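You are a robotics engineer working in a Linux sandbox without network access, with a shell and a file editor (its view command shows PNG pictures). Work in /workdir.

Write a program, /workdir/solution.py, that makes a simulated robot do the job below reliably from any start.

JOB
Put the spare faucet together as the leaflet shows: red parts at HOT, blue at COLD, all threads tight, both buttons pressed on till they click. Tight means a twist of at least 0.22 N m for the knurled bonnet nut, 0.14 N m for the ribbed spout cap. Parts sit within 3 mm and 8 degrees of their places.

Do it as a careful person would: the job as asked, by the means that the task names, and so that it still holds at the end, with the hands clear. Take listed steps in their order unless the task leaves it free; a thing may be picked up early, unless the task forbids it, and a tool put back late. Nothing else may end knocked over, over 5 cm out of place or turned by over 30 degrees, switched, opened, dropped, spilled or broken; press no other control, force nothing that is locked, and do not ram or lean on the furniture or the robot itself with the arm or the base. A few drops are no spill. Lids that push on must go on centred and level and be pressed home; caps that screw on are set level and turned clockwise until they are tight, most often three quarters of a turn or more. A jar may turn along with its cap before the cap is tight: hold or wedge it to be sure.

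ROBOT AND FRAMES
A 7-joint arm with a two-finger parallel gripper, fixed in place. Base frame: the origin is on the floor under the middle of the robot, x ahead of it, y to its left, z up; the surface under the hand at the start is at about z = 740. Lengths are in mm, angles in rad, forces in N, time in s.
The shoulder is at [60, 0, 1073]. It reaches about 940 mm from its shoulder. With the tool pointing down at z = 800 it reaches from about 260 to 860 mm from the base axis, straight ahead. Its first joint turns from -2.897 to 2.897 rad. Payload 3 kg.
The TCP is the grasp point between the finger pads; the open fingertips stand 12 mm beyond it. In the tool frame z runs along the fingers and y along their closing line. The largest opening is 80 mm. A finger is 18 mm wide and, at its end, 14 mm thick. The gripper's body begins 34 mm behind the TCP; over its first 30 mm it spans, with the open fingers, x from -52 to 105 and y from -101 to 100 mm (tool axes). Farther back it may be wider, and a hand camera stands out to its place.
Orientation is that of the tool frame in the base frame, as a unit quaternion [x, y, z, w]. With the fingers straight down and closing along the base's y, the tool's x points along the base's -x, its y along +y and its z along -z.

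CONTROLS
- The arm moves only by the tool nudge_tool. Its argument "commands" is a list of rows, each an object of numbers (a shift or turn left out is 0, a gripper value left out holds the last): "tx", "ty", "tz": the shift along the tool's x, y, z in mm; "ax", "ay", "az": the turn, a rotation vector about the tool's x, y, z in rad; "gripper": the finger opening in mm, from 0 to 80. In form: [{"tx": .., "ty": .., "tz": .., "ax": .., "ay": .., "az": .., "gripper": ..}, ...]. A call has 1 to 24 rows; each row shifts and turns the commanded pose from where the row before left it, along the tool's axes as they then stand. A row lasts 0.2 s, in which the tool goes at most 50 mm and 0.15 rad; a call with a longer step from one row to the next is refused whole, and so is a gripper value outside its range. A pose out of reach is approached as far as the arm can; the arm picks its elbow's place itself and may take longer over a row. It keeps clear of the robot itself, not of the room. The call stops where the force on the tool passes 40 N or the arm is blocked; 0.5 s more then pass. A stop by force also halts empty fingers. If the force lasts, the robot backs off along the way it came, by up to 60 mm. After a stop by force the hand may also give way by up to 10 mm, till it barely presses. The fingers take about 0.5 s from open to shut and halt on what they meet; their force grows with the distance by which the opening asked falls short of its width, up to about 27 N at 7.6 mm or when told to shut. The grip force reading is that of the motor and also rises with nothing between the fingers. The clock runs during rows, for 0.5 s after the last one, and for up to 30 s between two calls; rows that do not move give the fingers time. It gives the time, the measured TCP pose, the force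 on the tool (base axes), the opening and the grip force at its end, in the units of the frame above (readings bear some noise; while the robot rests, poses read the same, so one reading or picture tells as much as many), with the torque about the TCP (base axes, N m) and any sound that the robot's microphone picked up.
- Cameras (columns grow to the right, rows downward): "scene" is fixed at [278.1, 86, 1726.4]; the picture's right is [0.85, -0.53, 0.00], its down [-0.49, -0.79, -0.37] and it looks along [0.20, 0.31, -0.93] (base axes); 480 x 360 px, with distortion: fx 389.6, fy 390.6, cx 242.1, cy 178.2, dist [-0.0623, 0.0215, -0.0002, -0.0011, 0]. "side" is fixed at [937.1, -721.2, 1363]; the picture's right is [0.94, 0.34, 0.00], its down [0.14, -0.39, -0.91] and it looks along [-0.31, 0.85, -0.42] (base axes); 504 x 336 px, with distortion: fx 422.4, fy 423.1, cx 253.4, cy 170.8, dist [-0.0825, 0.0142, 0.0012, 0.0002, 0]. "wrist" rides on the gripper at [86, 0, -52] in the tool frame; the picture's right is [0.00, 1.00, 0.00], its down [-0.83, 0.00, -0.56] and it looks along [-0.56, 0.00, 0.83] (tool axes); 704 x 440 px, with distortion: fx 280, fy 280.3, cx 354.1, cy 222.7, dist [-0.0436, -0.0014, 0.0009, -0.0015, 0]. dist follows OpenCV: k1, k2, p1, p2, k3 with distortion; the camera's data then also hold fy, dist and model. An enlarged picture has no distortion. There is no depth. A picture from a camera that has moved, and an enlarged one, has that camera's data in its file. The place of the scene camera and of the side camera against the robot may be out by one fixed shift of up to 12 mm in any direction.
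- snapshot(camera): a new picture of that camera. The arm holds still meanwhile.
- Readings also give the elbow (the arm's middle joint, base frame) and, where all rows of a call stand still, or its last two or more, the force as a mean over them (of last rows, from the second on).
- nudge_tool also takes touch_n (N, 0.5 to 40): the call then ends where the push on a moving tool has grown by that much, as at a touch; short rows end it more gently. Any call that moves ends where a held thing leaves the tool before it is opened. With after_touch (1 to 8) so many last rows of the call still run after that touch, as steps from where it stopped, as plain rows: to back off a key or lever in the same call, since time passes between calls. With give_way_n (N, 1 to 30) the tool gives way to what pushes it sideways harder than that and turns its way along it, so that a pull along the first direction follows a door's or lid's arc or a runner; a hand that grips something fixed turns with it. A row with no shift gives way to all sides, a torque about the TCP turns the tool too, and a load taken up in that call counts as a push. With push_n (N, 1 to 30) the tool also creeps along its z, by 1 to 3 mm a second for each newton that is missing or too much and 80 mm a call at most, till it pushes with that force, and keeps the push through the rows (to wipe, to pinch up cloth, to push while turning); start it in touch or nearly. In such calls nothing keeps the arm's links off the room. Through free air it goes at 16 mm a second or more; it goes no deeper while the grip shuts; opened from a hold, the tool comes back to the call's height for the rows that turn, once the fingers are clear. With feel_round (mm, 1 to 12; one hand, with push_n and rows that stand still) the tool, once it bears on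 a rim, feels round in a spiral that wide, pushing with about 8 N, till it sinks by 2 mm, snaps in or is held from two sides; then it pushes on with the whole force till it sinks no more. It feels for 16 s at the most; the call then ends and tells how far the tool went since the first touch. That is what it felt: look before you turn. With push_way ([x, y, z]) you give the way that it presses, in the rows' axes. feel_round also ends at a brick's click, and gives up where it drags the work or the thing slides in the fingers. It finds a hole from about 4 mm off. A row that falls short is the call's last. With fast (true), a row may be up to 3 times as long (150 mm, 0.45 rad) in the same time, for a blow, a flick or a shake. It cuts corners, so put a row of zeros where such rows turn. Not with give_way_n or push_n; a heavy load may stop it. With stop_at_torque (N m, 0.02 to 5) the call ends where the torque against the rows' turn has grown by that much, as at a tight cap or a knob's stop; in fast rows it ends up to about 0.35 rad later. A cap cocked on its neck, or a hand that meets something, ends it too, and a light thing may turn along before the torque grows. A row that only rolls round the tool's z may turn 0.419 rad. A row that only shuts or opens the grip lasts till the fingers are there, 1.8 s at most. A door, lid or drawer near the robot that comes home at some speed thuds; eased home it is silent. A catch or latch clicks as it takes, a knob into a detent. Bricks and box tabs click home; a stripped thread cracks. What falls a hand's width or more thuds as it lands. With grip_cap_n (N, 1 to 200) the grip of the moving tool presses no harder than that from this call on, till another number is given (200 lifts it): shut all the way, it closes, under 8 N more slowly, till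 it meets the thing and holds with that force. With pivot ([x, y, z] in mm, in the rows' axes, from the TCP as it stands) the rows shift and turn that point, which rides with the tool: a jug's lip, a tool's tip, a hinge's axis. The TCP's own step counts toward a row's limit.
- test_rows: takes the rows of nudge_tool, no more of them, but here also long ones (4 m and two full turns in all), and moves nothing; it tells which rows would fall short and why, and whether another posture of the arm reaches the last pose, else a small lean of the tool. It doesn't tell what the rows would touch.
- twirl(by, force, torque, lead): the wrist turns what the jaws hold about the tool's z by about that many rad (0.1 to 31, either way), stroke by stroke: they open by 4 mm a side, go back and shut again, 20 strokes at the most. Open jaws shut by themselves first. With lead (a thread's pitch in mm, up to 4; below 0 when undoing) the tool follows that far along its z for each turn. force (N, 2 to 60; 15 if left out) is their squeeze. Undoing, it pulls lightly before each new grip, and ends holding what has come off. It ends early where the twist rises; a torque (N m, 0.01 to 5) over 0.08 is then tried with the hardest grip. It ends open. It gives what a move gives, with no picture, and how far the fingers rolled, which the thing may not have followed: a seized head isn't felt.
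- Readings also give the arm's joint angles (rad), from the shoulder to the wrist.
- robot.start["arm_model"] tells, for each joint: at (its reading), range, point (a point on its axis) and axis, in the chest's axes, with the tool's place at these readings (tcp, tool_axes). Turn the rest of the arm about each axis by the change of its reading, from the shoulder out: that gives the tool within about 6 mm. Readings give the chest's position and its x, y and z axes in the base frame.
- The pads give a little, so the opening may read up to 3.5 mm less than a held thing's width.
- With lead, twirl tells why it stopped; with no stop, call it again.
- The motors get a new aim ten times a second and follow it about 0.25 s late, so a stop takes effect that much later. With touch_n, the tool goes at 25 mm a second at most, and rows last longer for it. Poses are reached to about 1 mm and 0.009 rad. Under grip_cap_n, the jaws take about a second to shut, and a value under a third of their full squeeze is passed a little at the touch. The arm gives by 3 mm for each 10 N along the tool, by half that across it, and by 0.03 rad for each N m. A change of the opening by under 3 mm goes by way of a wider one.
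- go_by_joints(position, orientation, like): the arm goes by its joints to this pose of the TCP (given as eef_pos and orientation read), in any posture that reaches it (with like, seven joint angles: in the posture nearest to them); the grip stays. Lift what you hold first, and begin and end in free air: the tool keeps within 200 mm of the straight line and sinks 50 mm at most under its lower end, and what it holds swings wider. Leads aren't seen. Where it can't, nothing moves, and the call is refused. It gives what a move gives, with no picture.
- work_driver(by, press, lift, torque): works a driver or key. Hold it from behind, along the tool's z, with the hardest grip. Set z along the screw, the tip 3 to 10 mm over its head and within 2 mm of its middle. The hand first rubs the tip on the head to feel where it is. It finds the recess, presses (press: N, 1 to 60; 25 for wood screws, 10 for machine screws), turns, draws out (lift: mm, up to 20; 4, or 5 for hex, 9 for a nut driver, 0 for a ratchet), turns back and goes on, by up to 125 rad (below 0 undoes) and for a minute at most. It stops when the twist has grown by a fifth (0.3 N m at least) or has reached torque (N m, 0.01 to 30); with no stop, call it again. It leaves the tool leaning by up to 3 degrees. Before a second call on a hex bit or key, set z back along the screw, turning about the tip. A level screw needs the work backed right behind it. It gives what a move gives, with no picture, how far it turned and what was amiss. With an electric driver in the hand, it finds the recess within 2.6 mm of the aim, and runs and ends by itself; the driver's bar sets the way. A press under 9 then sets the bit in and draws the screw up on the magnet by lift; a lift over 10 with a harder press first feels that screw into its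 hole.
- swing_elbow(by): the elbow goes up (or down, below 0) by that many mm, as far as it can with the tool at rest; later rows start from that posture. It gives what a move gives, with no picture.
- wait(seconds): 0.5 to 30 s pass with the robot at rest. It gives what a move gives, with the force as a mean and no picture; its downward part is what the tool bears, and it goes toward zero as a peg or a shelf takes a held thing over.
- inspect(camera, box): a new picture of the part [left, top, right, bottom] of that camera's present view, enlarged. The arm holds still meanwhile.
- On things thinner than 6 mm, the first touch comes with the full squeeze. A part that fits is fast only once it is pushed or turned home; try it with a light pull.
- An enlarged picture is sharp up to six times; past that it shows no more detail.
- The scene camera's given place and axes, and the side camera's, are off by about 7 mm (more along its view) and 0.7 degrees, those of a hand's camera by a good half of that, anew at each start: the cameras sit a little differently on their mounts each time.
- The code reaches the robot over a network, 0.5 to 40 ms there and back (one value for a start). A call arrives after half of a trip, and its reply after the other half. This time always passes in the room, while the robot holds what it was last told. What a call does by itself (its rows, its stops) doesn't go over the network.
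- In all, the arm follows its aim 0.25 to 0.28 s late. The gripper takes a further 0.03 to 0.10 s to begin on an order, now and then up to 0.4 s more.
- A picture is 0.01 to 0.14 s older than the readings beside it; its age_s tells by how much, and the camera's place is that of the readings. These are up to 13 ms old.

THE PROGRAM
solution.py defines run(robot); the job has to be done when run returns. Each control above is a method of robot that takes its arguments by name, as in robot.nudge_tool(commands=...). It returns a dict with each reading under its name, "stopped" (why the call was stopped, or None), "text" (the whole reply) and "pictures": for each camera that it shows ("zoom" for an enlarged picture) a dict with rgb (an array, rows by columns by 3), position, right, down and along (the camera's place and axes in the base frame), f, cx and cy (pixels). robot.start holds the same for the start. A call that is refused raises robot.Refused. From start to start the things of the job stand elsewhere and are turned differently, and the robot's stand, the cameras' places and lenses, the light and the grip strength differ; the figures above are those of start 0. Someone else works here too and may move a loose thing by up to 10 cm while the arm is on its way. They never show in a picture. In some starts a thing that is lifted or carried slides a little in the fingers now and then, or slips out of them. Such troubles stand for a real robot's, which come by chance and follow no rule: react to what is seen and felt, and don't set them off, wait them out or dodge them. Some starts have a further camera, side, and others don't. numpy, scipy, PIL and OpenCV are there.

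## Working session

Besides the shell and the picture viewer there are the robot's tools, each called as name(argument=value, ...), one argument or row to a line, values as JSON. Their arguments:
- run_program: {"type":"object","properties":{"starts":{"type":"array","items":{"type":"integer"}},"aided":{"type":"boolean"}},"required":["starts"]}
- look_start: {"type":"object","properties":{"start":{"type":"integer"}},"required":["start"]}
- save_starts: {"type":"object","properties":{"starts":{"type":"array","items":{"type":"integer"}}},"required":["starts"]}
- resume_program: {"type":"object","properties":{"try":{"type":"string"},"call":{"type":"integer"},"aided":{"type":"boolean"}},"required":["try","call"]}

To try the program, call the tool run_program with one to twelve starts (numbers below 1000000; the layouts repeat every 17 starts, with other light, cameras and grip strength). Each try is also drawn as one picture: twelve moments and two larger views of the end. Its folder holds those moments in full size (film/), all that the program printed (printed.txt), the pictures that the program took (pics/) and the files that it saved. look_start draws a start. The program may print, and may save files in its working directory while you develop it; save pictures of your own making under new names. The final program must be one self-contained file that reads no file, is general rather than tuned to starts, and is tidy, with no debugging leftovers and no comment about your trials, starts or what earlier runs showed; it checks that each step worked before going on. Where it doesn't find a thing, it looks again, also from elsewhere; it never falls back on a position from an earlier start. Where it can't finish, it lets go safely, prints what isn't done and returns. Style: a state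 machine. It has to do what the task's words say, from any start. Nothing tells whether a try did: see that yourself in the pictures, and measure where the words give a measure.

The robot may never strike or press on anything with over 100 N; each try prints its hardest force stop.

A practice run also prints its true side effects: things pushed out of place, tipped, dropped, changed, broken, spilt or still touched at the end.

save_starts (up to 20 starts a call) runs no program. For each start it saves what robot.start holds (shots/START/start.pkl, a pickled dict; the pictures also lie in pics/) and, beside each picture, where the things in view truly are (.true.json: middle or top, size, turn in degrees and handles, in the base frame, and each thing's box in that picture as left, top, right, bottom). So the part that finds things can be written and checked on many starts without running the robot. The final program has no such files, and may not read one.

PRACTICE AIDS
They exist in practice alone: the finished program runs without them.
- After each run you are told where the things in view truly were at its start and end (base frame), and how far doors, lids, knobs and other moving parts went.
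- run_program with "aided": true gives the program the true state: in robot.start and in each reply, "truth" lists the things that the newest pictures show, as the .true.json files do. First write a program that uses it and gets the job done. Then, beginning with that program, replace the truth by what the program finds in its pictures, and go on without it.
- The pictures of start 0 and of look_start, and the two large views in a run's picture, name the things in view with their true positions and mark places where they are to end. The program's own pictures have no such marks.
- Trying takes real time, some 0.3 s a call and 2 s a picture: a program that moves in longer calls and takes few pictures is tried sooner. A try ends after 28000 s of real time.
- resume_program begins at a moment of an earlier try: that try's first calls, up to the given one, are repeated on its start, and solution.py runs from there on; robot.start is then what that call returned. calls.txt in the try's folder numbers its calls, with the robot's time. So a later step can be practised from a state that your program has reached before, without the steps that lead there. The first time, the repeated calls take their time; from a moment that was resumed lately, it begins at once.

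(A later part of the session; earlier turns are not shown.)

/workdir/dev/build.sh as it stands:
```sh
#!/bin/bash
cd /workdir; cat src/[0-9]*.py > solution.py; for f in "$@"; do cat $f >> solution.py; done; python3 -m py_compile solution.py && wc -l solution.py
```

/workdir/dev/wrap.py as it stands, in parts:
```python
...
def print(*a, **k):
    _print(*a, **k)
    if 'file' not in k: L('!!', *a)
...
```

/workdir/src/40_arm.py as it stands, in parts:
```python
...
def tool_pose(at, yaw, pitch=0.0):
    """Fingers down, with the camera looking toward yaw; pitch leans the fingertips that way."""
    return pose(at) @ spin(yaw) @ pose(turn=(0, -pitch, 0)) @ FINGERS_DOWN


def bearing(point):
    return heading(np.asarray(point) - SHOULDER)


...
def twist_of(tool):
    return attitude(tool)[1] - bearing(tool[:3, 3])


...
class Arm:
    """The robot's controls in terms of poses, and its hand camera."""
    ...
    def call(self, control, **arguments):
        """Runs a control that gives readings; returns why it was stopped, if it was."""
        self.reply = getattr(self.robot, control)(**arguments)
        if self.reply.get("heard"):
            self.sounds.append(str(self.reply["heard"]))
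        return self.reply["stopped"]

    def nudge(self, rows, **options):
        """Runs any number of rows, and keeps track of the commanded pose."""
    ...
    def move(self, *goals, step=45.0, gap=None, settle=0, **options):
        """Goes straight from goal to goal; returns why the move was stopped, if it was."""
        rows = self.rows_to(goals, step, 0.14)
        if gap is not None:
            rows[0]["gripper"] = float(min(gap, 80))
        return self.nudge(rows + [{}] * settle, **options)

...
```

```bash
cd /workdir; cat > dev/lg.sh <<'EOF'
#!/bin/bash
# compact log
grep -v "^    t\|^  pic\|^   stock" runs/$1/log.txt | sed "s/'size': \[[^]]*\], //; s/'foot_top_z'/z/; s/'yaw'/y/; s/'tilt'/t/; s/  */ /g" | awk '/^[A-Z_]+ /{ if ($1=="CHOOSE") printf "\n%s", $0; else printf " %s", $1; next} {printf "%s", $0}' | sed 's/=> part [a-z ]*//g; s/again [a-z ]*/ag/g'; echo
EOF
chmod +x dev/lg.sh; dev/lg.sh 015_start0 | cut -c1-900 | head -24; grep -n "fell short" -B8 runs/015_start8/log.txt | head -24
```

```text
 FIND_FAUCET SURVEY CALIBRATE body [609.89 255.05 740.27] yaw0.0 tilt0.0 err [-2. -2.92 -5. ] clutter 13 leaflets 2 rest 1 cpu 28
CHOOSE rubber seat call55 LOCATE ag[-0.4 -0.3 0. ] 0.91 [661.97 538.19 740.27] yaw0.0 tilt0.0 h0.0 score 0.91 TRUE d[-0.03 0.19 0.27] {y: 119.0, t: 0, z: [740.0, 750.0]} PLAN => held [ 3.88 -0. 16.55] [-0.46 0. -0.89] 31.4  APPROACH ag[-0.15 -0.88 0. ] 0.15 SEARCH body [609.89 255.05 740.27] yaw0.0 tilt0.0 err [-2. -2.92 -5. ] clutter 13 leaflets 2 rest 1
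CHOOSE rubber seat call65 LOCATE ag[0.42 0.2 0. ] 0.90 [661.9 538.39 740.27] yaw0.0 tilt0.0 h0.0 score 0.90 TRUE d[-0.1 0.39 0.27] {y: 119.0, t: 0, z: [740.0, 750.0]} PLAN => held [ 3.88 -0. 16.55] [-0.46 0. -0.89] 31.4  APPROACH ag[-0.19 -1.24 0. ] 0.00 SEARCH body [609.89 255.05 740.27] yaw0.0 tilt0.0 err [-2. -2.92 -5. ] clutter 13 leaflets 2 rest 1
CHOOSE rubber seat call75 LOCATE ag[0.52 0.17 0. ] 0.89 [662.21 538.44 740.27] yaw0.0 tilt0.0 h0.0 score 0.89 TRUE d[0.21 0.44 0.27] {y: 119.0, t: 0, z: [740.0, 750.0]} PLAN => held [ 3.88 0. 16.55] [-0.46 0. -0.89] 31.4  APPROACH ag[-0.35 -0.91 0. ] 0.00 SEARCH body [609.89 255.05 740.27] yaw0.0 tilt0.0 err [-2. -2.92 -5. ] clutter 13 leaflets 2 rest 1
CHOOSE rubber seat call85 LOCATE ag[ 0.36 -0.2 0. ] 0.86 [403.68 123.9 740.27] yaw0.0 tilt0.0 h0.0 score 0.86 TRUE d[-0.32 -0.1 0.27] {y: -82.0, t: 0, z: [740.0, 750.0]} PLAN => held [ 0. 0. 16.5] [ 0. 0. -1.] 31.4  APPROACH ag[0.39 0.15 0. ] 0.92 GRASP => held [-0.49 0.01 15.84] [ 0. -0.01 -1. ] 31.4  CARRY inhand [0. 0. 0.] [0. 0. 0.] 0.76 -> 0.76 => held [-0.49 0.01 15.84] [ 0. -0.01 -1. ] 31.4  INSERT CHECK [609.75 356.48 785. ] yaw15.0 tilt0.0 h44.7 score 0.69 TRUE d[-0.25 0.48 1. ] {y: -62.0, t: 0, z: [784.0, 794.0]} NEXT_STEP
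CHOOSE rubber seat call114 LOCATE ag[-0.01 -0.13 0. ] 0.91 [661.86 538.02 740.27] yaw0.0 tilt0.0 h0.0 score 0.91 TRUE d[-0.14 0.02 0.27] {y: 119.0, t: 0, z: [740.0, 750.0]} PLAN => held [ 3.88 -0. 16.55] [-0.46 0. -0.89] 31.4  APPROACH ag[ 0.03 -0.98 0. ] 0.00 SEARCH body [609.89 255.05 740.27] yaw0.0 tilt0.0 err [-2. -2.92 -5. ] clutter 13 leaflets 2 rest 1
CHOOSE rubber seat call124 LOCATE ag[ 0.08 -0.03 0. ] 0.91 [661.82 538.23 740.27] yaw0.0 tilt0.0 h0.0 score 0.91 TRUE d[-0.18 0.23 0.27] {y: 119.0, t: 0, z: [740.0, 750.0]} PLAN => held [ 3.88 0. 16.55] [-0.46 0. -0.89] 31.4  APPROACH ag[ 1.24 -1.82 0. ] 0.00 SEARCH body [609.89 255.05 740.27] yaw0.0 tilt0.0 err [-2. -2.92 -5. ] clutter 13 leaflets 2 rest 1
CHOOSE rubber seat call134 LOCATE ag[-0.01 -0.16 0. ] 0.90 [661.72 538.13 740.27] yaw0.0 tilt0.0 h0.0 score 0.90 TRUE d[-0.28 0.13 0.27] {y: 119.0, t: 0, z: [740.0, 750.0]} PLAN => held [ 3.88 0. 16.55] [-0.46 0. -0.89] 31.4  APPROACH ag[ 0.13 -0.62 0. ] 0.15 SEARCH body [609.89 255.05 740.27] yaw0.0 tilt0.0 err [-2. -2.92 -5. ] clutter 13 leaflets 2 rest 1
CHOOSE rubber seat call144 LOCATE ag[0.39 0.07 0. ] 0.91 [661.95 538.16 740.27] yaw0.0 tilt0.0 h0.0 score 0.91 TRUE d[-0.05 0.16 0.27] {y: 119.0, t: 0, z: [740.0, 750.0]} PLAN => held [ 3.88 -0. 16.55] [-0.46 0. -0.89] 31.4  APPROACH ag[-0.14 -0.92 0. ] 0.15 SEARCH body [609.89 255.05 740.27] yaw0.0 tilt0.0 err [-2. -2.92 -5. ] clutter 13 leaflets 2 rest 1
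CHOOSE rubber seat call154 LOCATE ag[ 0.26 -0.11 0. ] 0.91 [662.11 538.14 740.27] yaw0.0 tilt0.0 h0.0 score 0.91 TRUE d[0.11 0.14 0.27] {y: 119.0, t: 0, z: [740.0, 750.0]} PLAN => held [ 3.88 -0. 16.55] [-0.46 0. -0.89] 31.4  APPROACH ag[-0.42 -1.54 0. ] 0.14 SEARCH body [609.89 255.05 740.27] yaw0.0 tilt0.0 err [-2. -2.92 -5. ] clutter 13 leaflets 2 rest 1
CHOOSE rubber seat call164 LOCATE ag[ 0.09 -0.14 0. ] 0.90 [661.87 538.16 740.27] yaw0.0 tilt0.0 h0.0 score 0.90 TRUE d[-0.13 0.16 0.27] {y: 119.0, t: 0, z: [740.0, 750.0]} PLAN => held [ 3.88 -0. 16.55] [-0.46 0. -0.89] 31.4  APPROACH ag[ 0.05 -1.38 0. ] 0.14 SEARCH body [609.89 255.05 740.27] yaw0.0 tilt0.0 err [-2. -2.92 -5. ] clutter 13 leaflets 2 rest 1
CHOOSE rubber seat call174 LOCATE ag[0.33 0.46 0. ] 0.89 [661.99 538.76 740.27] yaw0.0 tilt0.0 h0.0 score 0.89 TRUE d[-0.01 0.76 0.27] {y: 119.0, t: 0, z: [740.0, 750.0]} PLAN => held [ 3.88 -0. 16.55] [-0.46 0. -0.89] 31.4  APPROACH ag[-0.07 -1.31 0. ] 0.00 SEARCH body [609.89 255.05 740.27] yaw0.0 tilt0.0 err [-2. -2.92 -5. ] clutter 13 leaflets 2 rest 1
CHOOSE rubber seat call184 LOCATE ag[ 0.16 -0.02 0. ] 0.90 [661.95 538.22 740.27] yaw0.0 tilt0.0 h0.0 score 0.90 TRUE d[-0.05 0.22 0.27] {y: 119.0, t: 0, z: [740.0, 750.0]} PLAN => held [ 3.88 0. 16.55] [-0.46 0. -0.89] 31.4  APPROACH ag[ 0.2 -0.42 0. ] 0.86 GRASP => held [ 4.18 -0.03 16.91] [-0.46 0. -0.89] 31.4  CARRY inhand [ 0.31 -0.05 -1.66] [ 0. 0.03 -0. ] 0.46 -> 0.81 => held [ 4.48 -0.09 15.26] [-0.49 0. -0.87] 31.4  INSERT!! INSERT: the rubber seat did not go on inhand [0. 0. 0.] [0. 0. 0.] 0.81 -> 0.81 PARK inhand [0. 0. 0.] [0. 0. 0.] 0.80 -> 0.80 body [609.89 255.05 740.27] yaw0.0 tilt0.0 err [-2. -2.92 -5. ] clutter 13 leaflets 2 rest 1
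CHOOSE rubber seat call222 LOCATE ag[ 0.23 -0.11 0. ] 0.87 [480.37 132.53 740.27] yaw0.0 tilt0.0 h0.0 score 0.87 TRUE d[-0.63 -0.47 0.27] {y: 119.0, t: 0, z: [740.0, 750.0]} PLAN => held [ 0. 0. 16.5] [ 0. 0. -1.] 31.4  APPROACH ag[0.65 0.17 0. ] 0.84 GRASP => held [-0.68 -0.06 15.8 ] [ 0. -0. -1.] 31.4  CARRY inhand [0. 0. 0.] [0. 0. 0.] 0.72 -> 0.72 => held [-0.68 -0.06 15.8 ] [ 0. -0. -1.] 31.4  INSERT CHECK [609.97 153.36 784.66] yaw0.0 tilt0.0 h44.4 score 0.84 TRUE d[-0.03 0.36 0.66] {y: 121.0, t: 0, z: [784.0, 794.0]} NEXT_STEP
CHOOSE red cartridge call254 LOCATE ag[-0.2 -0.11 0. ] 0.80 [667.45 270.54 740.27] yaw22.5 tilt0.0 h0.0 score 0.80 TRUE d[ 0.45 -0.46 0.52] {y: -68.0, t: 0, z: [740.0, 787.0]} PLAN => held [ 0. 0. 28.] [ 0. 0. -1.] 27  cpu 3 APPROACH ag[ 0.58 -0.33 0. ] 0.65 GRASP => held [ 0.06 -0.32 27.33] [ 0.01 0. -1. ] 27  CARRY inhand [0. 0. 0.] [0. 0. 0.] 0.72 -> 0.72 => held [ 0.06 -0.32 27.33] [ 0.01 0. -1. ] 27  INSERT CHECK [609.75 356.59 794.25] yaw0.0 tilt0.0 h54.0 score 0.85 TRUE d[-0.25 -0.41 -0.5 ] {y: -90.0, t: 0, z: [794.0, 841.0]} NEXT_STEP
CHOOSE blue cartridge call284 LOCATE ag[ 0.36 -0.16 0. ] 0.80 [568.97 500.51 740.27] yaw51.6 tilt0.0 h0.0 score 0.80 TRUE d[-0.03 -0.49 0.52] {y: -129.0, t: 0, z: [740.0, 787.0]} cpu 5 PLAN => held [ 3.78 0. 27.64] [-0.19 0. -0.98] 27  APPROACH ag[-0.12 0.2 0. ] 0.86 GRASP => held [ 3.39 -0.22 28.34] [-0.19 0.01 -0.98] 27  CARRY inhand [0. 0. 0.] [0. 0. 0.] 0.79 -> 0.79 => held [ 3.39 -0.22 28.34] [-0.19 0.01 -0.98] 27  INSERT CHECK [610. 153.16 794.6 ] yaw-0.0 tilt0.0 h54.3 score 0.81 TRUE d[-0. 0.16 -0.15] {y: 180.0, t: 0, z: [794.0, 841.0]} NEXT_STEP
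CHOOSE bonnet nut call307 LOCATE ag[ 0.7 -0.08 0. ] 0.89 [541.44 72.88 740.27] yaw0.0 tilt0.0 h0.0 score 0.89 TRUE d[ 0.44 -0.12 0.27] {y: 3.0, t: 0, z: [740.0, 754.0]} PLAN => held [ 0. 0. 15.] [ 0. 0. -1.] 49.6  APPROACH ag[0.19 0.13 0. ] 0.95 GRASP => held [ 0.23 -0.15 14.5 ] [-0.01 0. -1. ] 49.6  CARRY inhand [0. 0. 0.] [0. 0. 0.] 0.88 -> 0.88 => held [ 0.23 -0.15 14.5 ] [-0.01 0. -1. ] 49.6  INSERT CHECK [609.98 356.72 803.69] yaw30.0 tilt0.0 h63.4 score 0.90 TRUE d[-0.02 -0.28 0.69] {y: 33.0, t: 0, z: [803.0, 817.0]} SCREW [609.86 356.8 798.78] yaw30.0 tilt0.0 h58.5 score 0.91 TRUE d[-0.14 -0.2 -0.22] {y: 23.0, t: 0, z: [799.0, 813.0]} NEXT_STEP => stems {1: np.float64(0.1)}
CHOOSE bonnet nut call390 LOCATE ag[0.3 0.45 0. ] 0.93 [486.99 489.29 740.27] yaw0.0 tilt0.0 h0.0 score 0.93 TRUE d[-0.01 0.29 0.27] {y: 132.0, t: 0, z: [740.0, 754.0]} cpu 6 PLAN => held [ 0.81 0. 14.96] [-0.09 0. -1. ] 49.6  APPROACH ag[ 0.35 -0.72 0. ] 0.93 GRASP => held [ 1.86 -0.03 14.69] [-0.09 -0. -1. ] 49.6  CARRY inhand [0. 0. 0.] [0. 0. 0.] 0.91 -> 0.91 => held [ 1.86 -0.03 14.69] [-0.09 -0. -1. ] 49.6  INSERT CHECK [609.87 153.32 803.37] yaw-30.0 tilt0.0 h63.1 score 0.91 TRUE d[-0.13 0.32 0.37] {y: 102.0, t: 0, z: [803.0, 817.0]} SCREW [610.05 153.46 798.99] yaw-30.0 tilt0.0 h58.7 score 0.91 TRUE d[ 0.05 0.46 -0.01] {y: 89.0, t: 0, z: [799.0, 813.0]} NEXT_STEP => stems {1: np.float64(0.1), -1: np.float64(89.5)}
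CHOOSE chrome bell call471 LOCATE ag[-0.12 -0.09 0. ] 0.87 [682.95 105.23 740.27] yaw0.0 tilt0.0 h0.0 score 0.87 TRUE d[-0.05 0.23 -1.08] {y: -69.0, t: 0, z: [740.0, 773.0]} PLAN => held [ 0. 0. 30.] [ 0. 0. -1.] 59  APPROACH ag[ 0.19 -0.05 0. ] 0.78 GRASP => held [ 0.04 -0.07 28.91] [-0.01 -0. -1. ] 59  CARRY inhand [0. 0. 0.] [0. 0. 0.] 0.69 -> 0.69 => held [ 0.04 -0.07 28.91] [-0.01 -0. -1. ] 59  INSERT CHECK [610.22 356.62 784.41] yaw30.0 tilt0.0 h44.1 score 0.74 TRUE d[ 0.22 0.62 -0.94] {y: -39.0, t: 0, z: [784.0, 817.0]} NEXT_STEP
CHOOSE chrome bell call500 LOCATE ag[0.16 0.11 0. ] 0.88 [485.69 314.47 740.27] yaw0.0 tilt0.0 h0.0 score 0.88 TRUE d[-0.31 0.47 -1.08] {y: 82.0, t: 0, z: [740.0, 773.0]} PLAN => held [ 0. 0. 30.] [ 0. 0. -1.] 59  APPROACH ag[-0.57 0.05 0. ] 0.79 GRASP => held [ 0.17 -0.22 30.1 ] [ 0.01 -0. -1. ] 59  CARRY inhand [0. 0. 0.] [0. 0. 0.] 0.68 -> 0.68 => held [ 0.17 -0.22 30.1 ] [ 0.01 -0. -1. ] 59  INSERT CHECK [609.78 153.11 783.88] yaw-15.0 tilt0.0 h43.6 score 0.77 TRUE d[-0.22 0.11 -1.47] {y: 66.0, t: 0, z: [784.0, 817.0]} NEXT_STEP
CHOOSE acrylic knob call531 LOCATE ag[ 0.57 -0.07 0. ] 0.57 [528.15 -3.53 740.27] yaw12.4 tilt0.0 h0.0 score 0.57 TRUE d[ 0.15 -0.53 0.02] {y: 104.0, t: 0, z: [740.0, 762.0]} PLAN => held [ 0. 0. 15.] [ 0. 0. -1.] 58  APPROACH ag[-0.05 0.78 0. ] 0.62 GRASP => held [ 0.2 -0.05 14.93] [ 0.01 -0.01 -1. ] 58  CARRY inhand [0. 0. 0.] [0. 0. 0.] 0.57 -> 0.57 => held [ 0.2 -0.05 14.93] [ 0.01 -0.01 -1. ] 58  INSERT CHECK [609.9 356.66 817.87] yaw91.7 tilt0.0 h77.6 score 0.58 TRUE d[ 0.9 -0.34 -0.38] {y: -178.0, t: 0, z: [818.0, 840.0]} NEXT_STEP
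CHOOSE acrylic knob call561 LOCATE ag[ 0.48 -0.15 0. ] 0.57 [681.83 362.9 740.27] yaw74.7 tilt0.0 h0.0 score 0.57 TRUE d[-0.17 -0.1 0.02] {y: 72.0, t: 0, z: [740.0, 762.0]} PLAN => held [ 2.58 -0. 14.81] [-0.28 0. -0.96] 58  APPROACH ag[0.02 0.42 0. ] 0.55 GRASP => held [ 2.37 -0.15 13.65] [-0.28 0. -0.96] 58  CARRY inhand [0. 0. 0.] [0. 0. 0.] 0.73 -> 0.73 => held [ 2.37 -0.15 13.65] [-0.28 0. -0.96] 58  INSERT CHECK [609.96 153.38 818.46] yaw90.0 tilt0.0 h78.2 score 0.57 TRUE d[-0.04 0.38 0.21] {y: 88.0, t: 0, z: [818.0, 840.0]} NEXT_STEP
CHOOSE red button call586 LOCATE ag[ 0.41 0.13 -1.04] 0.80 [472.61 381.5 739.23] yaw0.0 tilt1.6 h-1.0 score 0.80 TRUE d[-0.5 0.35 -1.02] {y: 127.0, t: 0, z: [740.0, 754.0]} PLAN => held [-0.03 -0. 18. ] [ 0. 0. -1.] 32  APPROACH ag[ 0.27 -0.32 0. ] 0.77 GRASP => held [-0.63 -0.28 17.63] [ 0.01 0. -1. ] 32  CARRY inhand [ 0.68 -0.02 -0.7 ] [0. 0.03 0. ] 0.64 -> 0.86 => held [ 0.05 -0.3 16.93] [-0.03 0. -1. ] 32  INSERT CHECK [609.72 356.45 834.94] yaw-15.0 tilt0.0 h94.7 score 0.75 TRUE d[ 0.72 -0.55 -0.31] {y: 113.0, t: 0, z: [835.0, 849.0]} PRESS [609.85 356.57 833.83] yaw-15.0 tilt0.0 h93.6 score 0.74 TRUE d[-0.15 -0.43 -0.42] {y: 113.0, t: 0, z: [834.0, 848.0]} NEXT_STEP
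CHOOSE blue button call624 LOCATE ag[-0.26 0.17 0. ] 0.71 [392.9 74.56 740.27] yaw0.0 tilt0.0 h0.0 score 0.71 TRUE d[-0.1 0.56 0.02] {y: -173.0, t: 0, z: [740.0, 754.0]} PLAN => held [ 0. 0. 18.] [ 0. 0. -1.] 32  APPROACH ag[ 1.04 -0.64 0. ] 0.78 GRASP => held [ 0.39 -0.17 18.37] [-0.01 0. -1. ] 32  CARRY inhand [0. 0. 0.] [0. 0. 0.] 0.78 -> 0.78 => held [ 0.39 -0.17 18.37] [-0.01 0. -1. ] 32  INSERT CHECK [609.93 153.55 835.21] yaw0.0 tilt0.0 h94.9 score 0.72 TRUE d[-0.07 -0.45 -0.04] {y: -173.0, t: 0, z: [835.0, 849.0]} PRESS [609.89 153.48 833.94] yaw0.0 tilt0.0 h93.7 score 0.74 TRUE d[-0.11 0.48 -0.31] {y: -173.0, t: 0, z: [834.0, 848.0]} NEXT_STEP
24-    t31 n24  p[547.2, -105.4, 957.4] yaw0.23 lean0.38 F[-0.6, -0.6, -0.3] Mz0.0 g80.0/0.2  
25-    t32 n3  p[545.1, -106.2, 957.1] yaw-0.01 lean0.45 F[-0.3, -1.2, -0.4] Mz-0.01 g80.0/0.2  
26-  pic 11 by survey
27-    t34 n5  p[545.5, 73.8, 956.4] yaw-0.01 lean0.45 F[0.3, -0.7, 0.3] Mz0.03 g80.0/0.1  
28-  pic 12 by survey
29-    t36 n5  p[546.8, 251.9, 956.3] yaw-0.01 lean0.45 F[-0.4, 0.5, -0.8] Mz0.01 g80.0/0.0  
30-  pic 13 by survey
31-    t38 n5  p[545.1, 395.8, 955.5] yaw-0.01 lean0.45 F[0.9, -0.5, -0.5] Mz-0.01 g80.0/0.0  
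32:!! SURVEY: a move fell short (out of reach)
33-RECOVER rubber seat call31
34-    t39 n0 {'seconds': 0.5} p[545.0, 395.8, 955.7] yaw-0.01 lean0.45 F[0.4, -0.1, 0.2] Mz-0.03 g80.0/0.1  
35-    t39 n1  p[545.0, 395.8, 955.7] yaw-0.01 lean0.45 F[0.1, -0.3, 0.6] Mz0.01 g80.0/0.0  
36-    t40 n1 {'touch_n': 15} p[545.9, 395.4, 956.0] yaw-0.01 lean0.45 F[-0.3, 0.4, 0.7] Mz-0.02 g80.0/0.1  
37-FIND_FAUCET rubber seat call34
38-    t41 n3  p[547.2, 394.2, 965.4] yaw-0.01 lean0.45 F[-0.4, -0.5, -0.5] Mz-0.01 g80.0/0.1  
39:!! FIND_FAUCET: a move fell short (out of reach)
40-RECOVER rubber seat call35
41-    t42 n0 {'seconds': 0.5} p[547.3, 394.3, 965.5] yaw-0.01 lean0.45 F[0.2, 0.0, 0.2] Mz-0.04 g80.0/0.1  
42-    t43 n1  p[547.3, 394.3, 965.5] yaw-0.01 lean0.45 F[0.4, 0.0, 0.0] Mz-0.01 g80.0/0.0  
43-    t44 n1 {'touch_n': 15} p[547.3, 394.2, 966.4] yaw-0.01 lean0.45 F[-0.2, -0.7, -0.1] Mz0.0 g80.0/0.1  
44-FIND_FAUCET rubber seat call38
45-    t44 n3  p[548.9, 392.5, 979.0] yaw-0.01 lean0.45 F[-0.3, 0.1, 0.8] Mz0.02 g80.0/0.1  
46:!! FIND_FAUCET: a move fell short (out of reach)
47-RECOVER rubber seat call39
```

```bash
cd /workdir; dev/lg.sh 015_start0 | cut -c1-1100 | tail -n +25 | head -8; dev/lg.sh 015_start10 | cut -c1-1100 | tail -2; sed -n 26,36p runs/015_start8/calls.txt | cut -c1-300; sed -n 1,23p runs/015_start8/log.txt | cut -c1-90
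```

```text
CHOOSE diverter call658 LOCATE ag[-0.09 -0.34 0. ] 0.81 [622.39 71.07 740.27] yaw0.0 tilt0.0 h0.0 score 0.81 TRUE d[0.39 0.07 0.27] {y: -9.0, t: 0, z: [740.0, 770.0]} PLAN => held [ 0. 0. 32.] [ 0. 0. -1.] 26  APPROACH ag[-0.22 0.12 0. ] 0.78 GRASP => held [-0.76 -0.1 31.71] [ 0.01 0. -1. ] 26  CARRY inhand [0. 0. 0.] [0. 0. 0.] 0.84 -> 0.84 => held [-0.76 -0.1 31.71] [ 0.01 0. -1. ] 26  INSERT CHECK [609.9 255.07 806.99] yaw15.0 tilt0.0 h66.7 score 0.70 TRUE d[-0.1 0.07 -1.01] {y: 6.0, t: 0, z: [808.0, 838.0]} NEXT_STEP
CHOOSE nylon ring call683 LOCATE ag[0.49 0.04 0. ] 0.84 [385.52 450.37 740.27] yaw0.0 tilt0.0 h0.0 score 0.84 TRUE d[-0.48 0.37 0.77] {y: 7.0, t: 0, z: [740.0, 749.0]} PLAN => held [ 0. 0. 14.] [ 0. 0. -1.] 48  APPROACH ag[ 0.41 -0.36 0. ] 0.84 GRASP => held [-0.5 -0.08 13.73] [ 0.01 0. -1. ] 48  CARRY inhand [0. 0. 0.] [0. 0. 0.] 0.83 -> 0.83 => held [-0.5 -0.08 13.73] [ 0.01 0. -1. ] 48  INSERT CHECK [609.95 255.03 783.52] yaw0.0 tilt0.0 h43.3 score 0.89 TRUE d[-0.05 0.03 0.02] {y: 8.0, t: 0, z: [784.0, 793.0]} NEXT_STEP
CHOOSE spout call718 LOCATE ag[ 0.32 0.13 -0.18] 0.88 [530.22 240.11 743.15] yaw-168.2 tilt12.5 h2.9 score 0.88 TRUE d[ 0.6 0.49 -1.66] {y: -79.0, t: 12, z: [709.0, 813.0]} PLAN => held [-75.34 -0.33 36.39] [ 0.03 0.04 -1. ] 32  APPROACH ag[ 0.63 -0.13 0. ] 0.96 GRASP => held [-74.58 -0.92 35.4 ] [ 0.03 0.04 -1. ] 32  CARRY inhand [0. 0. 0.] [0. 0. 0.] 0.95 -> 0.95 => held [-74.58 -0.92 35.4 ] [ 0.03 0.04 -1. ] 32  INSERT CHECK [609.96 255.01 791.71] yaw179.9 tilt0.0 h51.4 score 0.32 TRUE d[ 5.21 1.11 22.17] {y: -85.0, t: 46, z: [714.0, 890.0]} NEXT_STEP
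CHOOSE spout cap call756 LOCATE ag[-0.29 -0.15 0. ] 0.52 [415.65 520.23 740.27] yaw0.0 tilt0.0 h0.0 score 0.52 TRUE d[-0.35 0.23 0.02] {y: 48.0, t: 0, z: [740.0, 763.0]} PLAN => held [ 4.79 0. 17.49] [-0.37 0. -0.93] 48  APPROACH ag[ 0.51 -0.2 0. ] 0.29 SEARCH body [609.89 255.05 740.27] yaw0.0 tilt0.0 err [-2. -2.92 -5. ] clutter 13 leaflets 2 rest 1 cpu 7
CHOOSE spout cap call772 LOCATE ag[-0.24 -0.02 0. ] 0.58 [415.74 520.31 740.27] yaw0.0 tilt0.0 h0.0 score 0.58 TRUE d[-0.26 0.31 0.02] {y: 48.0, t: 0, z: [740.0, 763.0]} PLAN => held [ 4.79 0. 17.49] [-0.37 0. -0.93] 48  APPROACH ag[ 0.21 -0.43 0. ] 0.28 SEARCH body [609.89 255.05 740.27] yaw0.0 tilt0.0 err [-2. -2.92 -5. ] clutter 14 leaflets 2 rest 1 cpu 6
CHOOSE spout cap call788 LOCATE ag[-0.08 0.22 0. ] 0.56 [415.82 520.3 740.27] yaw0.0 tilt0.0 h0.0 score 0.56 TRUE d[-0.18 0.3 0.02] {y: 48.0, t: 0, z: [740.0, 763.0]} PLAN => held [ 4.79 0. 17.49] [-0.37 0. -0.93] 48  APPROACH ag[0.18 0.76 0. ] 0.26 SEARCH body [609.89 255.05 740.27] yaw0.0 tilt0.0 err [-2. -2.92 -5. ] clutter 14 leaflets 2 rest 1 cpu 7
CHOOSE spout cap call804 LOCATE ag[-0.03 0.04 0. ] 0.59 [415.77 520.17 740.27] yaw0.0 tilt0.0 h0.0 score 0.59 TRUE d[-0.23 0.17 0.02] {y: 48.0, t: 0, z: [740.0, 763.0]} PLAN => held [ 4.79 0. 17.49] [-0.37 0. -0.93] 48  APPROACH ag[0.53 0.03 0. ] 0.28 SEARCH body [609.89 255.05 740.27] yaw0.0 tilt0.0 err [-2. -2.92 -5. ] clutter 15 leaflets 2 rest 1 cpu 6
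CHOOSE spout cap call820 LOCATE ag[-0.22 0.09 0. ] 0.56 [415.67 520.08 740.27] yaw0.0 tilt0.0 h0.0 score 0.56 TRUE d[-0.33 0.08 0.02] {y: 48.0, t: 0, z: [740.0, 763.0]} PLAN => held [ 4.79 0. 17.49] [-0.37 0. -0.93] 48  APPROACH ag[0.38 0.12 0. ] 0.28 SEARCH body [609.89 255.05 740.27] yaw0.0 tilt0.0 err [-2. -2.92 -5. ] clutter 16 leaflets 2 rest 1 cpu 7
CHOOSE spout call688 SEARCH body [357.27 505.61 740.65] yaw45.0 tilt0.0 err [-0.32 -0.23 -5.63] clutter 17 leaflets 2 rest 1 cpu 18
CHOOSE spout call728 LOCATE ag[0. 0. 0.] 0.00 [ 316.25 1028.07 762.76] yaw-95.2 tilt5.6 h22.1 score 0.52 TRUE d[ 1.23 508.09 -13.55] {y: -34.0, t: 47, z: [714.0, 890.0]} SEARCH!! d) ~~~~~~~~~~~~~~~~^^^^^^^^^^^^^^^^^^^^^^^^^^^^^^^^^^^^^^^^^^^^^^^^^^^^^^^^^^^^^^^^^^^^^^ File "solution.py", line 1444, in take_stock self.room.clutter = unseen + Chart(self.body, views).clutter(self.things() + self.leaflets) ~~~~~^^^^^^^^^^^^^^^^^^ File "solution.py", line 859, in __init__ ~~~~~~^^^^^^^^^^^^^^ File "solution.py", line 837, in opened return cv2.morphologyEx(mask.astype(np.uint8), cv2.MORPH_OPEN, np.ones((size, size), np.uint8)) > 0 ~~~~~~~~~~~~~~~~^^^^^^^^^^^^^^^^^^^^^^^^^^^^^^^^^^^^^^^^^^^^^^^^^^^^^^^^^^^^^^^^^^^^^^^^cv2.error: OpenCV(4.12.0) :-1: error: (-5:Bad argument) in function 'morphologyEx'> Overload resolution failed:> - src is not a numpy array, neither a scalar> - Expected Ptr<cv::UMat> for argument 'src'!! real 943s cpu 132s pics 198
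26 32.4 s inspect
27 34.1 s nudge_tool
28 34.2 s inspect
29 35.8 s nudge_tool
30 35.8 s inspect
31 37.6 s nudge_tool
32 38.6 s wait
33 39.4 s nudge_tool
34 40.1 s nudge_tool
35 41.0 s nudge_tool
36 42.0 s wait
FIND_FAUCET rubber seat call0
    t1 n1  p[435.1, 5.0, 1069.8] yaw-0.00 lean0.00 F[0.1, 0.6, -0.6] Mz0.0 g80.0/0.0  
    t8 n24  p[574.2, 239.4, 1056.9] yaw3.02 lean0.43 F[0.5, -0.8, -0.2] Mz-0.04 g80.0/0.1 
    t9 n2  p[579.7, 248.9, 1056.2] yaw3.14 lean0.45 F[0.5, 1.1, 0.3] Mz-0.01 g80.0/0.1  
  pic 1 by find_faucet
  pic 2 by find_faucet
SURVEY rubber seat call7
    t12 n10  p[714.3, -109.8, 956.1] yaw3.14 lean0.45 F[-0.2, 0.0, 0.4] Mz0.02 g80.0/0.0  
  pic 3 by survey
    t14 n6  p[714.6, 75.0, 956.4] yaw3.14 lean0.45 F[-0.1, 0.4, 0.5] Mz-0.03 g80.0/0.1  
  pic 4 by survey
    t16 n5  p[713.6, 251.4, 956.4] yaw3.14 lean0.45 F[-0.5, 0.6, 0.2] Mz0.0 g80.0/0.0  
  pic 5 by survey
    t18 n5  p[712.2, 429.6, 955.2] yaw3.14 lean0.45 F[-0.2, -0.2, -0.4] Mz0.03 g80.0/0.1  
  pic 6 by survey
    t20 n5  p[577.1, 431.5, 958.3] yaw3.14 lean0.45 F[0.1, 0.1, -0.1] Mz0.03 g80.0/0.0  
  pic 7 by survey
    t21 n6  p[573.2, 250.8, 954.5] yaw3.14 lean0.45 F[0.1, -0.2, -1.0] Mz0.01 g80.0/0.0  
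  pic 8 by survey
    t23 n5  p[570.5, 71.3, 955.9] yaw3.14 lean0.45 F[-0.3, -0.6, 0.7] Mz-0.02 g80.0/0.0  
  pic 9 by survey
    t26 n5  p[574.0, -107.7, 956.9] yaw3.14 lean0.45 F[-0.5, 0.2, 0.0] Mz-0.03 g80.0/0.0  
  pic 10 by survey
```

View /workdir/runs/015_start8/film.png

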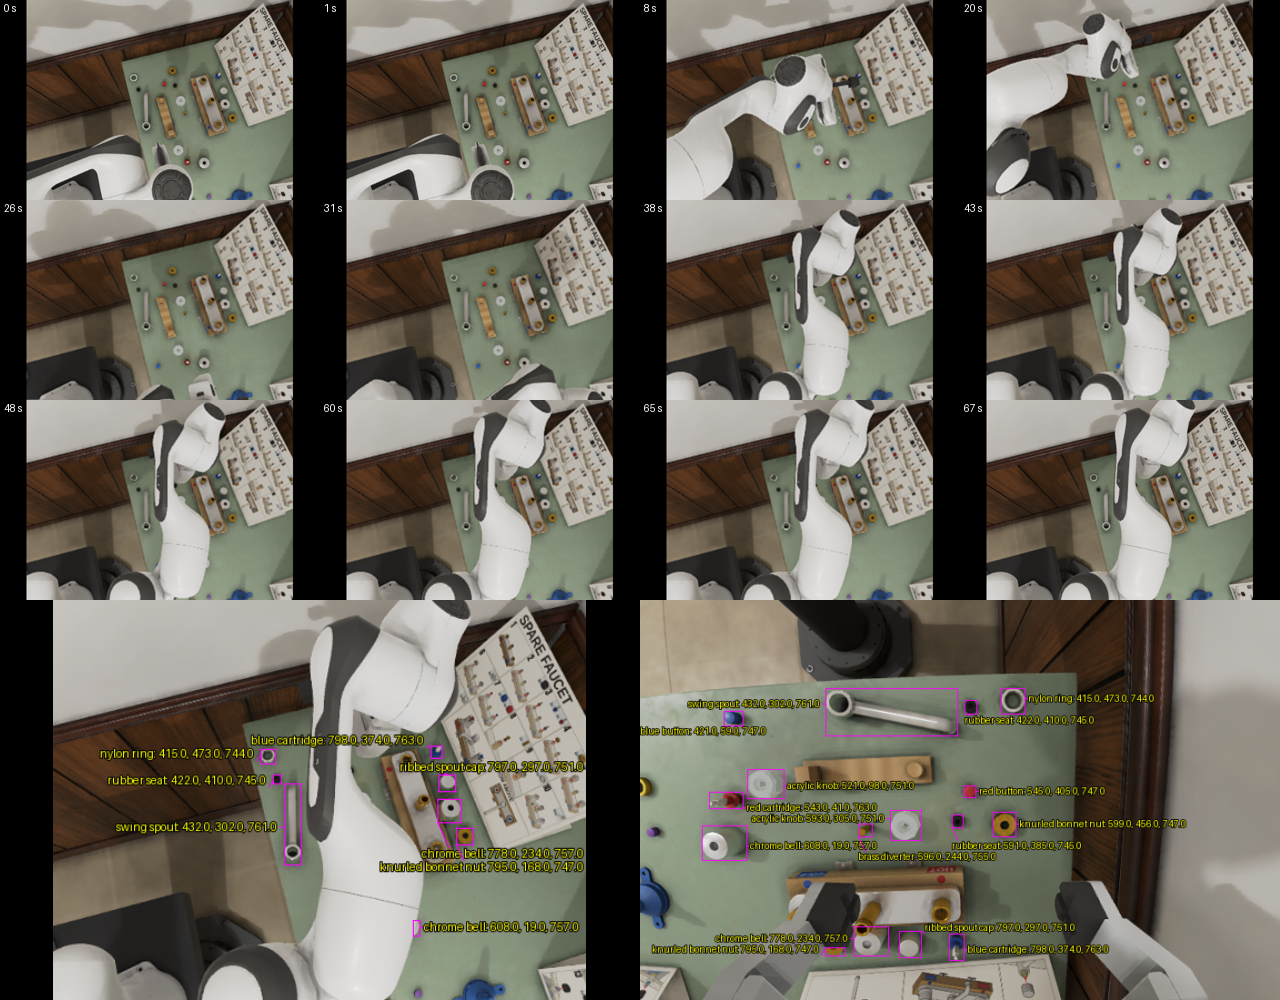

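```bash
cd /workdir; cat > dev/x1.py <<'EOF'

def run(robot):
    np.set_printoptions(precision=2, suppress=True, linewidth=200)
    def show(t,r): print(t,r['time'],r['eef_pos'],r['joint angles'],r['elbow'],r['stopped'])
    show('start',robot.start); print(robot.start['text'][:900])
    print(robot.test_rows(commands=[{'ty':40}])['text'][:600])
    r=robot.swing_elbow(by=300); show('swing',r); print(r['text'][:300])
    r=robot.swing_elbow(by=300); show('swing',r)
    r=robot.nudge_tool(commands=[{'ty':30}]); show('move',r)
    for k in range(3): r=robot.nudge_tool(commands=[{'ty':-45}]*4); show('move',r)
    for s in (1,-1,1,-1):
        for k in range(2): r=robot.nudge_tool(commands=[{'az':-s*.13*np.cos(.45),'ax':-s*.13*np.sin(.45)}]*12); show('turn',r)
EOF
dev/build.sh dev/x1.py
```

```text
2114 solution.py
```

resume_program(
  try="015_start8",
  call=31,
)

```text
start 8: the program ran to its end; ended at 69 s after 15 calls; force stops 0; side effects: none; picture: runs/016_start8/film.png
truly, at the start (base frame, mm): rubber seat middle [422.0, 410.0, 745.0], turned -90.0 degrees; red cartridge middle [543.0, 41.0, 763.0], turned -104.0 degrees; chrome bell middle [778.0, 234.0, 757.0], turned 174.0 degrees; acrylic knob middle [593.0, 305.0, 751.0], turned 62.0 degrees; rubber seat middle [591.0, 385.0, 745.0], turned -105.0 degrees; blue cartridge middle [798.0, 374.0, 763.0], turned -27.0 degrees; chrome bell middle [608.0, 19.0, 757.0], turned -55.0 degrees; acrylic knob middle [521.0, 98.0, 751.0], turned -101.0 degrees; brass diverter middle [596.0, 244.0, 755.0], turned 49.0 degrees; nylon ring middle [415.0, 473.0, 744.0], turned 37.0 degrees; swing spout middle [432.0, 302.0, 761.0], turned 166.0 degrees; knurled bonnet nut middle [599.0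, 456.0, 747.0], turned 82.0 degrees; red button middle [545.0, 405.0, 747.0], turned 8.0 degrees; knurled bonnet nut middle [795.0, 168.0, 747.0], turned -116.0 degrees; blue button middle [421.0, 59.0, 747.0], turned -3.0 degrees; ribbed spout cap middle [797.0, 297.0, 751.0], turned 83.0 degrees
truly, at the end (base frame, mm): rubber seat middle [422.0, 410.0, 745.0], turned -90.0 degrees; red cartridge middle [543.0, 41.0, 763.0], turned -104.0 degrees; chrome bell middle [778.0, 234.0, 757.0], turned 174.0 degrees; acrylic knob middle [593.0, 305.0, 751.0], turned 62.0 degrees; rubber seat middle [591.0, 385.0, 745.0], turned -105.0 degrees; blue cartridge middle [798.0, 374.0, 763.0], turned -27.0 degrees; chrome bell middle [608.0, 19.0, 757.0], turned -55.0 degrees; acrylic knob middle [521.0, 98.0, 751.0], turned -101.0 degrees; brass diverter middle [596.0, 244.0, 755.0], turned 49.0 degrees; nylon ring middle [415.0, 473.0, 744.0], turned 37.0 degrees; swing spout middle [432.0, 302.0, 761.0], turned 166.0 degrees; knurled bonnet nut middle [599.0, 456.0, 747.0], turned 82.0 degrees; red button middle [545.0, 405.0, 747.0], turned 8.0 degrees; knurled bonnet nut middle [795.0, 168.0, 747.0], turned -116.0 degrees; blue button middle [421.0, 59.0, 747.0], turned -3.0 degrees; ribbed spout cap middle [797.0, 297.0, 751.0], turned 83.0 degrees
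: [0.0, 0.01, 0.02]
finger_gap: 80.0
grip_force: 0.1
joint angles: [2.859, -1.342, -1.611, 1.452, -0.925, 1.733, 1.201]
elbow: [380.2, -7.3, 1141.1]
out of reach, approached as far as the arm can: row 4 (row 4: joint 1 at its end (1 is at the shoulder); short by 36.0 mm and 0.0 rad)
joints allow a turn about the tool's z of: [0.873, -4.887]
chest position: [0.0, 0.1, 1073.0]
chest axes: [[1.0, 0.0, 0.0], [0.0, 1.0, 0.0], [0.0, 0.0, 1.0]]
would fall short: row 1 (row 1: joint 1 at its end (1 is at the shoulder); short by 40.0 mm and 0.0 rad; another posture of the arm reaches the last pose)
swing 38.5 [545.0, 395.6, 955.6] [2.857, -1.325, -1.627, 1.456, -0.908, 1.721, 1.194] [377.9, -4.5, 1147.4] None
time: 38.5
eef_pos: [545.0, 395.6, 955.6]
orientation: [0.003, 0.975, 0.0, -0.222]
force: [0.9, -0.1, 0.2]
moment: [0.0, -0.01, 0.0]
finger_gap: 80.0
grip_force: 0.1
joint angles: [2.857, -1.325, -1.627, 1.456, -0.908, 1.721, 1.194]
elbow: [377.9, -4.5, 1147.4]
out of reach, approached as far as the
swing 39.3 [544.9, 395.6, 955.5] [2.857, -1.325, -1.627, 1.456, -0.908, 1.721, 1.194] [377.7, -10.1, 1146.6] None
move 40.0 [544.9, 395.6, 955.6] [2.857, -1.325, -1.627, 1.456, -0.908, 1.721, 1.194] [377.7, -10.1, 1146.6] None
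move 42.1 [542.8, 216.0, 954.0] [2.361, -1.312, -1.548, 1.836, -0.923, 1.744, 1.084] [336.5, -157.0, 1152.7] None
move 43.5 [542.9, 36.3, 954.2] [1.969, -1.321, -1.499, 1.965, -0.983, 1.847, 0.843] [254.6, -249.6, 1157.7] None
move 44.8 [541.2, -145.3, 954.1] [1.705, -1.314, -1.499, 1.895, -1.091, 1.951, 0.511] [181.7, -288.8, 1160.6] None
turn 48.5 [540.8, -144.5, 955.7] [1.866, -1.466, -1.588, 1.464, -0.684, 2.213, -0.873] [227.9, -274.5, 1105.0] None
turn 51.4 [541.2, -144.8, 955.6] [2.318, -1.445, -1.77, 1.014, -0.843, 2.772, -2.601] [333.7, -174.6, 1097.1] None
turn 54.4 [541.0, -144.6, 954.9] [1.944, -1.066, -1.955, 1.508, -0.396, 2.028, -1.152] [237.3, -243.8, 1200.9] None
turn 57.4 [540.2, -144.3, 955.5] [1.909, -0.485, -2.065, 1.983, -0.471, 1.424, 0.091] [188.3, -143.8, 1334.0] None
turn 60.3 [540.8, -145.8, 955.5] [1.944, -1.061, -1.962, 1.508, -0.389, 2.025, -1.162] [235.0, -245.5, 1201.1] None
turn 63.2 [540.7, -145.5, 956.4] [2.313, -1.47, -1.731, 1.009, -0.86, 2.787, -2.58] [333.6, -178.4, 1091.6] None
turn 66.2 [540.4, -145.7, 955.6] [1.937, -1.072, -1.95, 1.508, -0.394, 2.03, -1.152] [238.0, -242.0, 1197.0] None
turn 69.1 [540.5, -144.9, 955.0] [1.911, -0.492, -2.065, 1.979, -0.475, 1.428, 0.098] [190.7, -147.6, 1335.2] None
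```

```bash
cd /workdir; cat > dev/x1.py <<'EOF'

def run(robot):
    np.set_printoptions(precision=2, suppress=True, linewidth=200); f=open('log.txt','w'); import time
    robot.start['pictures']={'wrist':{}}
    a=Arm(robot); T=[time.time()]
    def show(t): r=a.reply; print(t,r['time'],f'{time.time()-T[0]:.1f}',r['eef_pos'],np.array(r['joint angles']),r['elbow'][2],r['stopped'],[k for k in r if 'reach' in k],file=f,flush=True); T[0]=time.time()
    def gj(t):
        try: a.call('go_by_joints',position=t[:3,3].tolist(),orientation=Rotation.from_matrix(t[:3,:3]).as_quat().tolist(),like=[bearing(t[:3,3]),0,0,2.1,0,1.1,-twist_of(t)])
        except Exception as e: print(e,file=f)
        a.aim=a.tool; show('gj')
    a.move(tool_pose((480,50,1080),0)); show('mid'); a.aim=a.tool
    gj(a.tool); print(a.reply['text'],file=f)
    for p in ((480,50,900),(330,200,900),(700,300,900)):
        a.move(tool_pose(p,0)); show('to')
        for s in (1,-1):
            a.nudge([{'az':-s*.4}]*8); show('roll')
        for y in (3.2,0):
            a.move(tool_pose(p,y)); show('slow')
        for y,d in ((3.2,30),(0,0)):
            a.move(tool_pose(np.add(p,d),y)); show('mixed')
        a.call('swing_elbow',by=300); show('swing')
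        gj(tool_pose(p,3.2)); gj(tool_pose(p,0))
    a.move(tool_pose(p,1.9,-.45)); show('side')
    a.call('swing_elbow',by=300); show('swing')
    gj(tool_pose((400,-100,950),0))
EOF
dev/build.sh dev/x1.py
```

```text
2127 solution.py
```

resume_program(
  try="015_start8",
  call=31,
)

```text
start 8: the program ran to its end; ended at 179 s after 47 calls; force stops 0; side effects: none; picture: runs/017_start8/film.png
truly, at the start (base frame, mm): rubber seat middle [422.0, 410.0, 745.0], turned -90.0 degrees; red cartridge middle [543.0, 41.0, 763.0], turned -104.0 degrees; chrome bell middle [778.0, 234.0, 757.0], turned 174.0 degrees; acrylic knob middle [593.0, 305.0, 751.0], turned 62.0 degrees; rubber seat middle [591.0, 385.0, 745.0], turned -105.0 degrees; blue cartridge middle [798.0, 374.0, 763.0], turned -27.0 degrees; chrome bell middle [608.0, 19.0, 757.0], turned -55.0 degrees; acrylic knob middle [521.0, 98.0, 751.0], turned -101.0 degrees; brass diverter middle [596.0, 244.0, 755.0], turned 49.0 degrees; nylon ring middle [415.0, 473.0, 744.0], turned 37.0 degrees; swing spout middle [432.0, 302.0, 761.0], turned 166.0 degrees; knurled bonnet nut middle [599.0, 456.0, 747.0], turned 82.0 degrees; red button middle [545.0, 405.0, 747.0], turned 8.0 degrees; knurled bonnet nut middle [795.0, 168.0, 747.0], turned -116.0 degrees; blue button middle [421.0, 59.0, 747.0], turned -3.0 degrees; ribbed spout cap middle [797.0, 297.0, 751.0], turned 83.0 degrees
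truly, at the end (base frame, mm): rubber seat middle [422.0, 410.0, 745.0], turned -90.0 degrees; red cartridge middle [543.0, 41.0, 763.0], turned -104.0 degrees; chrome bell middle [778.0, 234.0, 757.0], turned 174.0 degrees; acrylic knob middle [593.0, 305.0, 751.0], turned 62.0 degrees; rubber seat middle [591.0, 385.0, 745.0], turned -105.0 degrees; blue cartridge middle [798.0, 374.0, 763.0], turned -27.0 degrees; chrome bell middle [608.0, 19.0, 757.0], turned -55.0 degrees; acrylic knob middle [521.0, 98.0, 751.0], turned -101.0 degrees; brass diverter middle [596.0, 244.0, 755.0], turned 49.0 degrees; nylon ring middle [415.0, 473.0, 744.0], turned 37.0 degrees; swing spout middle [432.0, 302.0, 761.0], turned 166.0 degrees; knurled bonnet nut middle [599.0, 456.0, 747.0], turned 82.0 degrees; red button middle [545.0, 405.0, 747.0], turned 8.0 degrees; knurled bonnet nut middle [795.0, 168.0, 747.0], turned -116.0 degrees; blue button middle [421.0, 59.0, 747.0], turned -3.0 degrees; ribbed spout cap middle [797.0, 297.0, 751.0], turned 83.0 degrees
```

```bash
cd /workdir; cat runs/017_start8/log.txt
```

```text
mid 40.7 2.1 [480.5, 52.0, 1077.7] [ 1.7  -1.39 -1.08  2.34 -1.09  1.78  1.  ] 1165.2 None []
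gj 44.7 2.1 [480.9, 52.4, 1077.7] [ 0.12 -0.38  0.    2.45  0.    1.07  0.13] 1397.3 None []
time: 44.7
eef_pos: [480.9, 52.4, 1077.7]
orientation: [0.001, 1.0, 0.0, -0.001]
force: [0.5, -0.3, -0.2]
moment: [0.0, 0.0, -0.04]
finger_gap: 80.0
grip_force: 0.1
joint angles: [0.12, -0.379, 0.003, 2.45, 0.002, 1.07, 0.126]
elbow: [23.2, -2.5, 1397.3]
chest position: [0.0, 0.1, 1073.0]
chest axes: [[1.0, 0.0, 0.0], [0.0, 1.0, 0.0], [0.0, 0.0, 1.0]]
to 46.2 1.5 [479.4, 50.2, 898.7] [ 0.11 -0.05  0.01  2.65  0.    0.54  0.12] 1392.1 None []
roll 48.4 1.2 [479.8, 50.3, 899.7] [ 0.22 -0.05 -0.11  2.65  0.    0.54 -3.09] 1395.8 None []
roll 50.6 1.0 [479.8, 50.4, 900.2] [ 0.1  -0.05  0.02  2.65  0.    0.54  0.12] 1395.2 None []
slow 56.8 3.8 [481.1, 49.7, 900.8] [ 0.21 -0.05 -0.1   2.65 -0.01  0.54 -3.09] 1393.8 None []
slow 63.2 3.4 [479.7, 50.1, 900.2] [ 0.09 -0.06  0.03  2.65  0.01  0.54  0.11] 1392.0 None []
mixed 69.5 3.6 [509.7, 80.0, 930.8] [ 0.21 -0.04 -0.04  2.53  0.01  0.65 -3.03] 1391.9 None []
mixed 75.7 3.7 [479.2, 50.9, 901.0] [ 0.08 -0.06  0.04  2.66  0.    0.54  0.12] 1391.1 None []
swing 76.6 0.5 [479.9, 50.1, 900.8] [ 0.07 -0.06  0.04  2.65  0.    0.54  0.11] 1396.0 None ['out of reach, approached as far as the arm can']
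gj 81.5 2.4 [479.8, 50.3, 900.4] [ 0.6  -0.06 -0.49  2.65 -0.06  0.55 -3.04] 1393.7 None []
gj 86.5 3.3 [480.0, 49.9, 900.3] [ 0.23 -0.05 -0.11  2.65 -0.01  0.55  0.12] 1392.5 None []
to 88.0 0.9 [329.5, 199.3, 899.4] [ 0.39 -0.31  0.3   2.92  0.17  0.52  0.52] 1395.8 None []
roll 90.1 1.9 [329.6, 200.5, 899.4] [ 0.88 -0.31 -0.28  2.92 -0.18  0.53 -2.44] 1398.4 None []
roll 92.3 1.1 [330.1, 199.8, 900.5] [ 0.37 -0.31  0.31  2.92  0.18  0.54  0.52] 1398.6 None []
slow 98.5 3.6 [330.0, 199.5, 900.1] [ 0.87 -0.31 -0.27  2.92 -0.17  0.53 -2.44] 1397.3 None []
slow 104.8 3.2 [329.6, 200.1, 899.1] [ 0.36 -0.31  0.32  2.92  0.19  0.53  0.51] 1399.1 None []
mixed 111.1 3.8 [360.1, 230.5, 931.1] [ 0.84 -0.27 -0.2   2.77 -0.09  0.63 -2.48] 1396.9 None []
mixed 117.3 4.2 [330.1, 198.8, 899.6] [ 0.39 -0.31  0.29  2.92  0.18  0.52  0.52] 1395.6 None []
swing 118.2 0.5 [330.0, 199.2, 899.6] [ 0.39 -0.31  0.29  2.92  0.18  0.52  0.52] 1395.6 None ['out of reach, approached as far as the arm can']
gj 123.4 3.2 [330.0, 200.6, 900.4] [ 0.09 -0.36  0.65  2.91  0.41  0.56 -2.84] 1392.0 None []
gj 128.4 2.9 [330.1, 200.3, 900.4] [-0.04 -0.39  0.79  2.9   0.52  0.59  0.28] 1389.7 None []
to 130.7 1.2 [699.7, 300.5, 901.4] [-0.02  0.77  0.59  1.51 -0.47  1.    0.69] 1251.4 None []
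roll 132.8 1.5 [699.3, 301.1, 900.2] [-0.31  1.02  1.06  1.48 -0.93  1.2  -2.31] 1202.2 None []
roll 135.2 1.0 [699.9, 300.0, 900.0] [-0.04  0.78  0.61  1.51 -0.49  1.01  0.71] 1251.3 None []
slow 141.4 3.1 [699.8, 299.8, 899.6] [-0.3   1.01  1.05  1.48 -0.92  1.19 -2.31] 1206.1 None []
slow 147.7 3.0 [699.5, 300.0, 899.6] [-0.04  0.77  0.61  1.52 -0.49  1.    0.7 ] 1252.2 None []
mixed 154.0 2.9 [730.1, 330.4, 931.9] [-0.16  1.07  1.03  1.22 -0.89  1.31 -2.37] 1190.3 None []
mixed 160.3 3.0 [700.2, 300.8, 900.8] [-0.03  0.77  0.6   1.52 -0.48  1.    0.7 ] 1250.5 None []
swing 161.6 0.6 [700.2, 300.0, 900.2] [ 0.24  0.69  0.24  1.53 -0.18  0.94  0.54] 1267.7 None ['out of reach, approached as far as the arm can']
gj 166.7 2.2 [700.1, 299.5, 900.1] [ 0.41  0.67  0.04  1.54 -0.03  0.94 -2.75] 1269.2 None []
gj 171.7 1.8 [700.1, 300.0, 900.6] [ 0.47  0.67 -0.04  1.54  0.03  0.93  0.43] 1270.0 None []
side 175.4 1.8 [700.1, 300.4, 900.3] [ 0.47  0.74  0.1   1.42 -0.56  1.15 -1.09] 1248.3 None []
swing 176.3 0.4 [700.1, 300.4, 900.3] [ 0.47  0.74  0.1   1.42 -0.56  1.15 -1.08] 1250.0 None ['out of reach, approached as far as the arm can']
gj 179.2 1.3 [399.2, -99.7, 950.5] [ 0.3  -0.48 -0.65  2.82 -0.42  0.76  0.02] 1382.1 None []
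```

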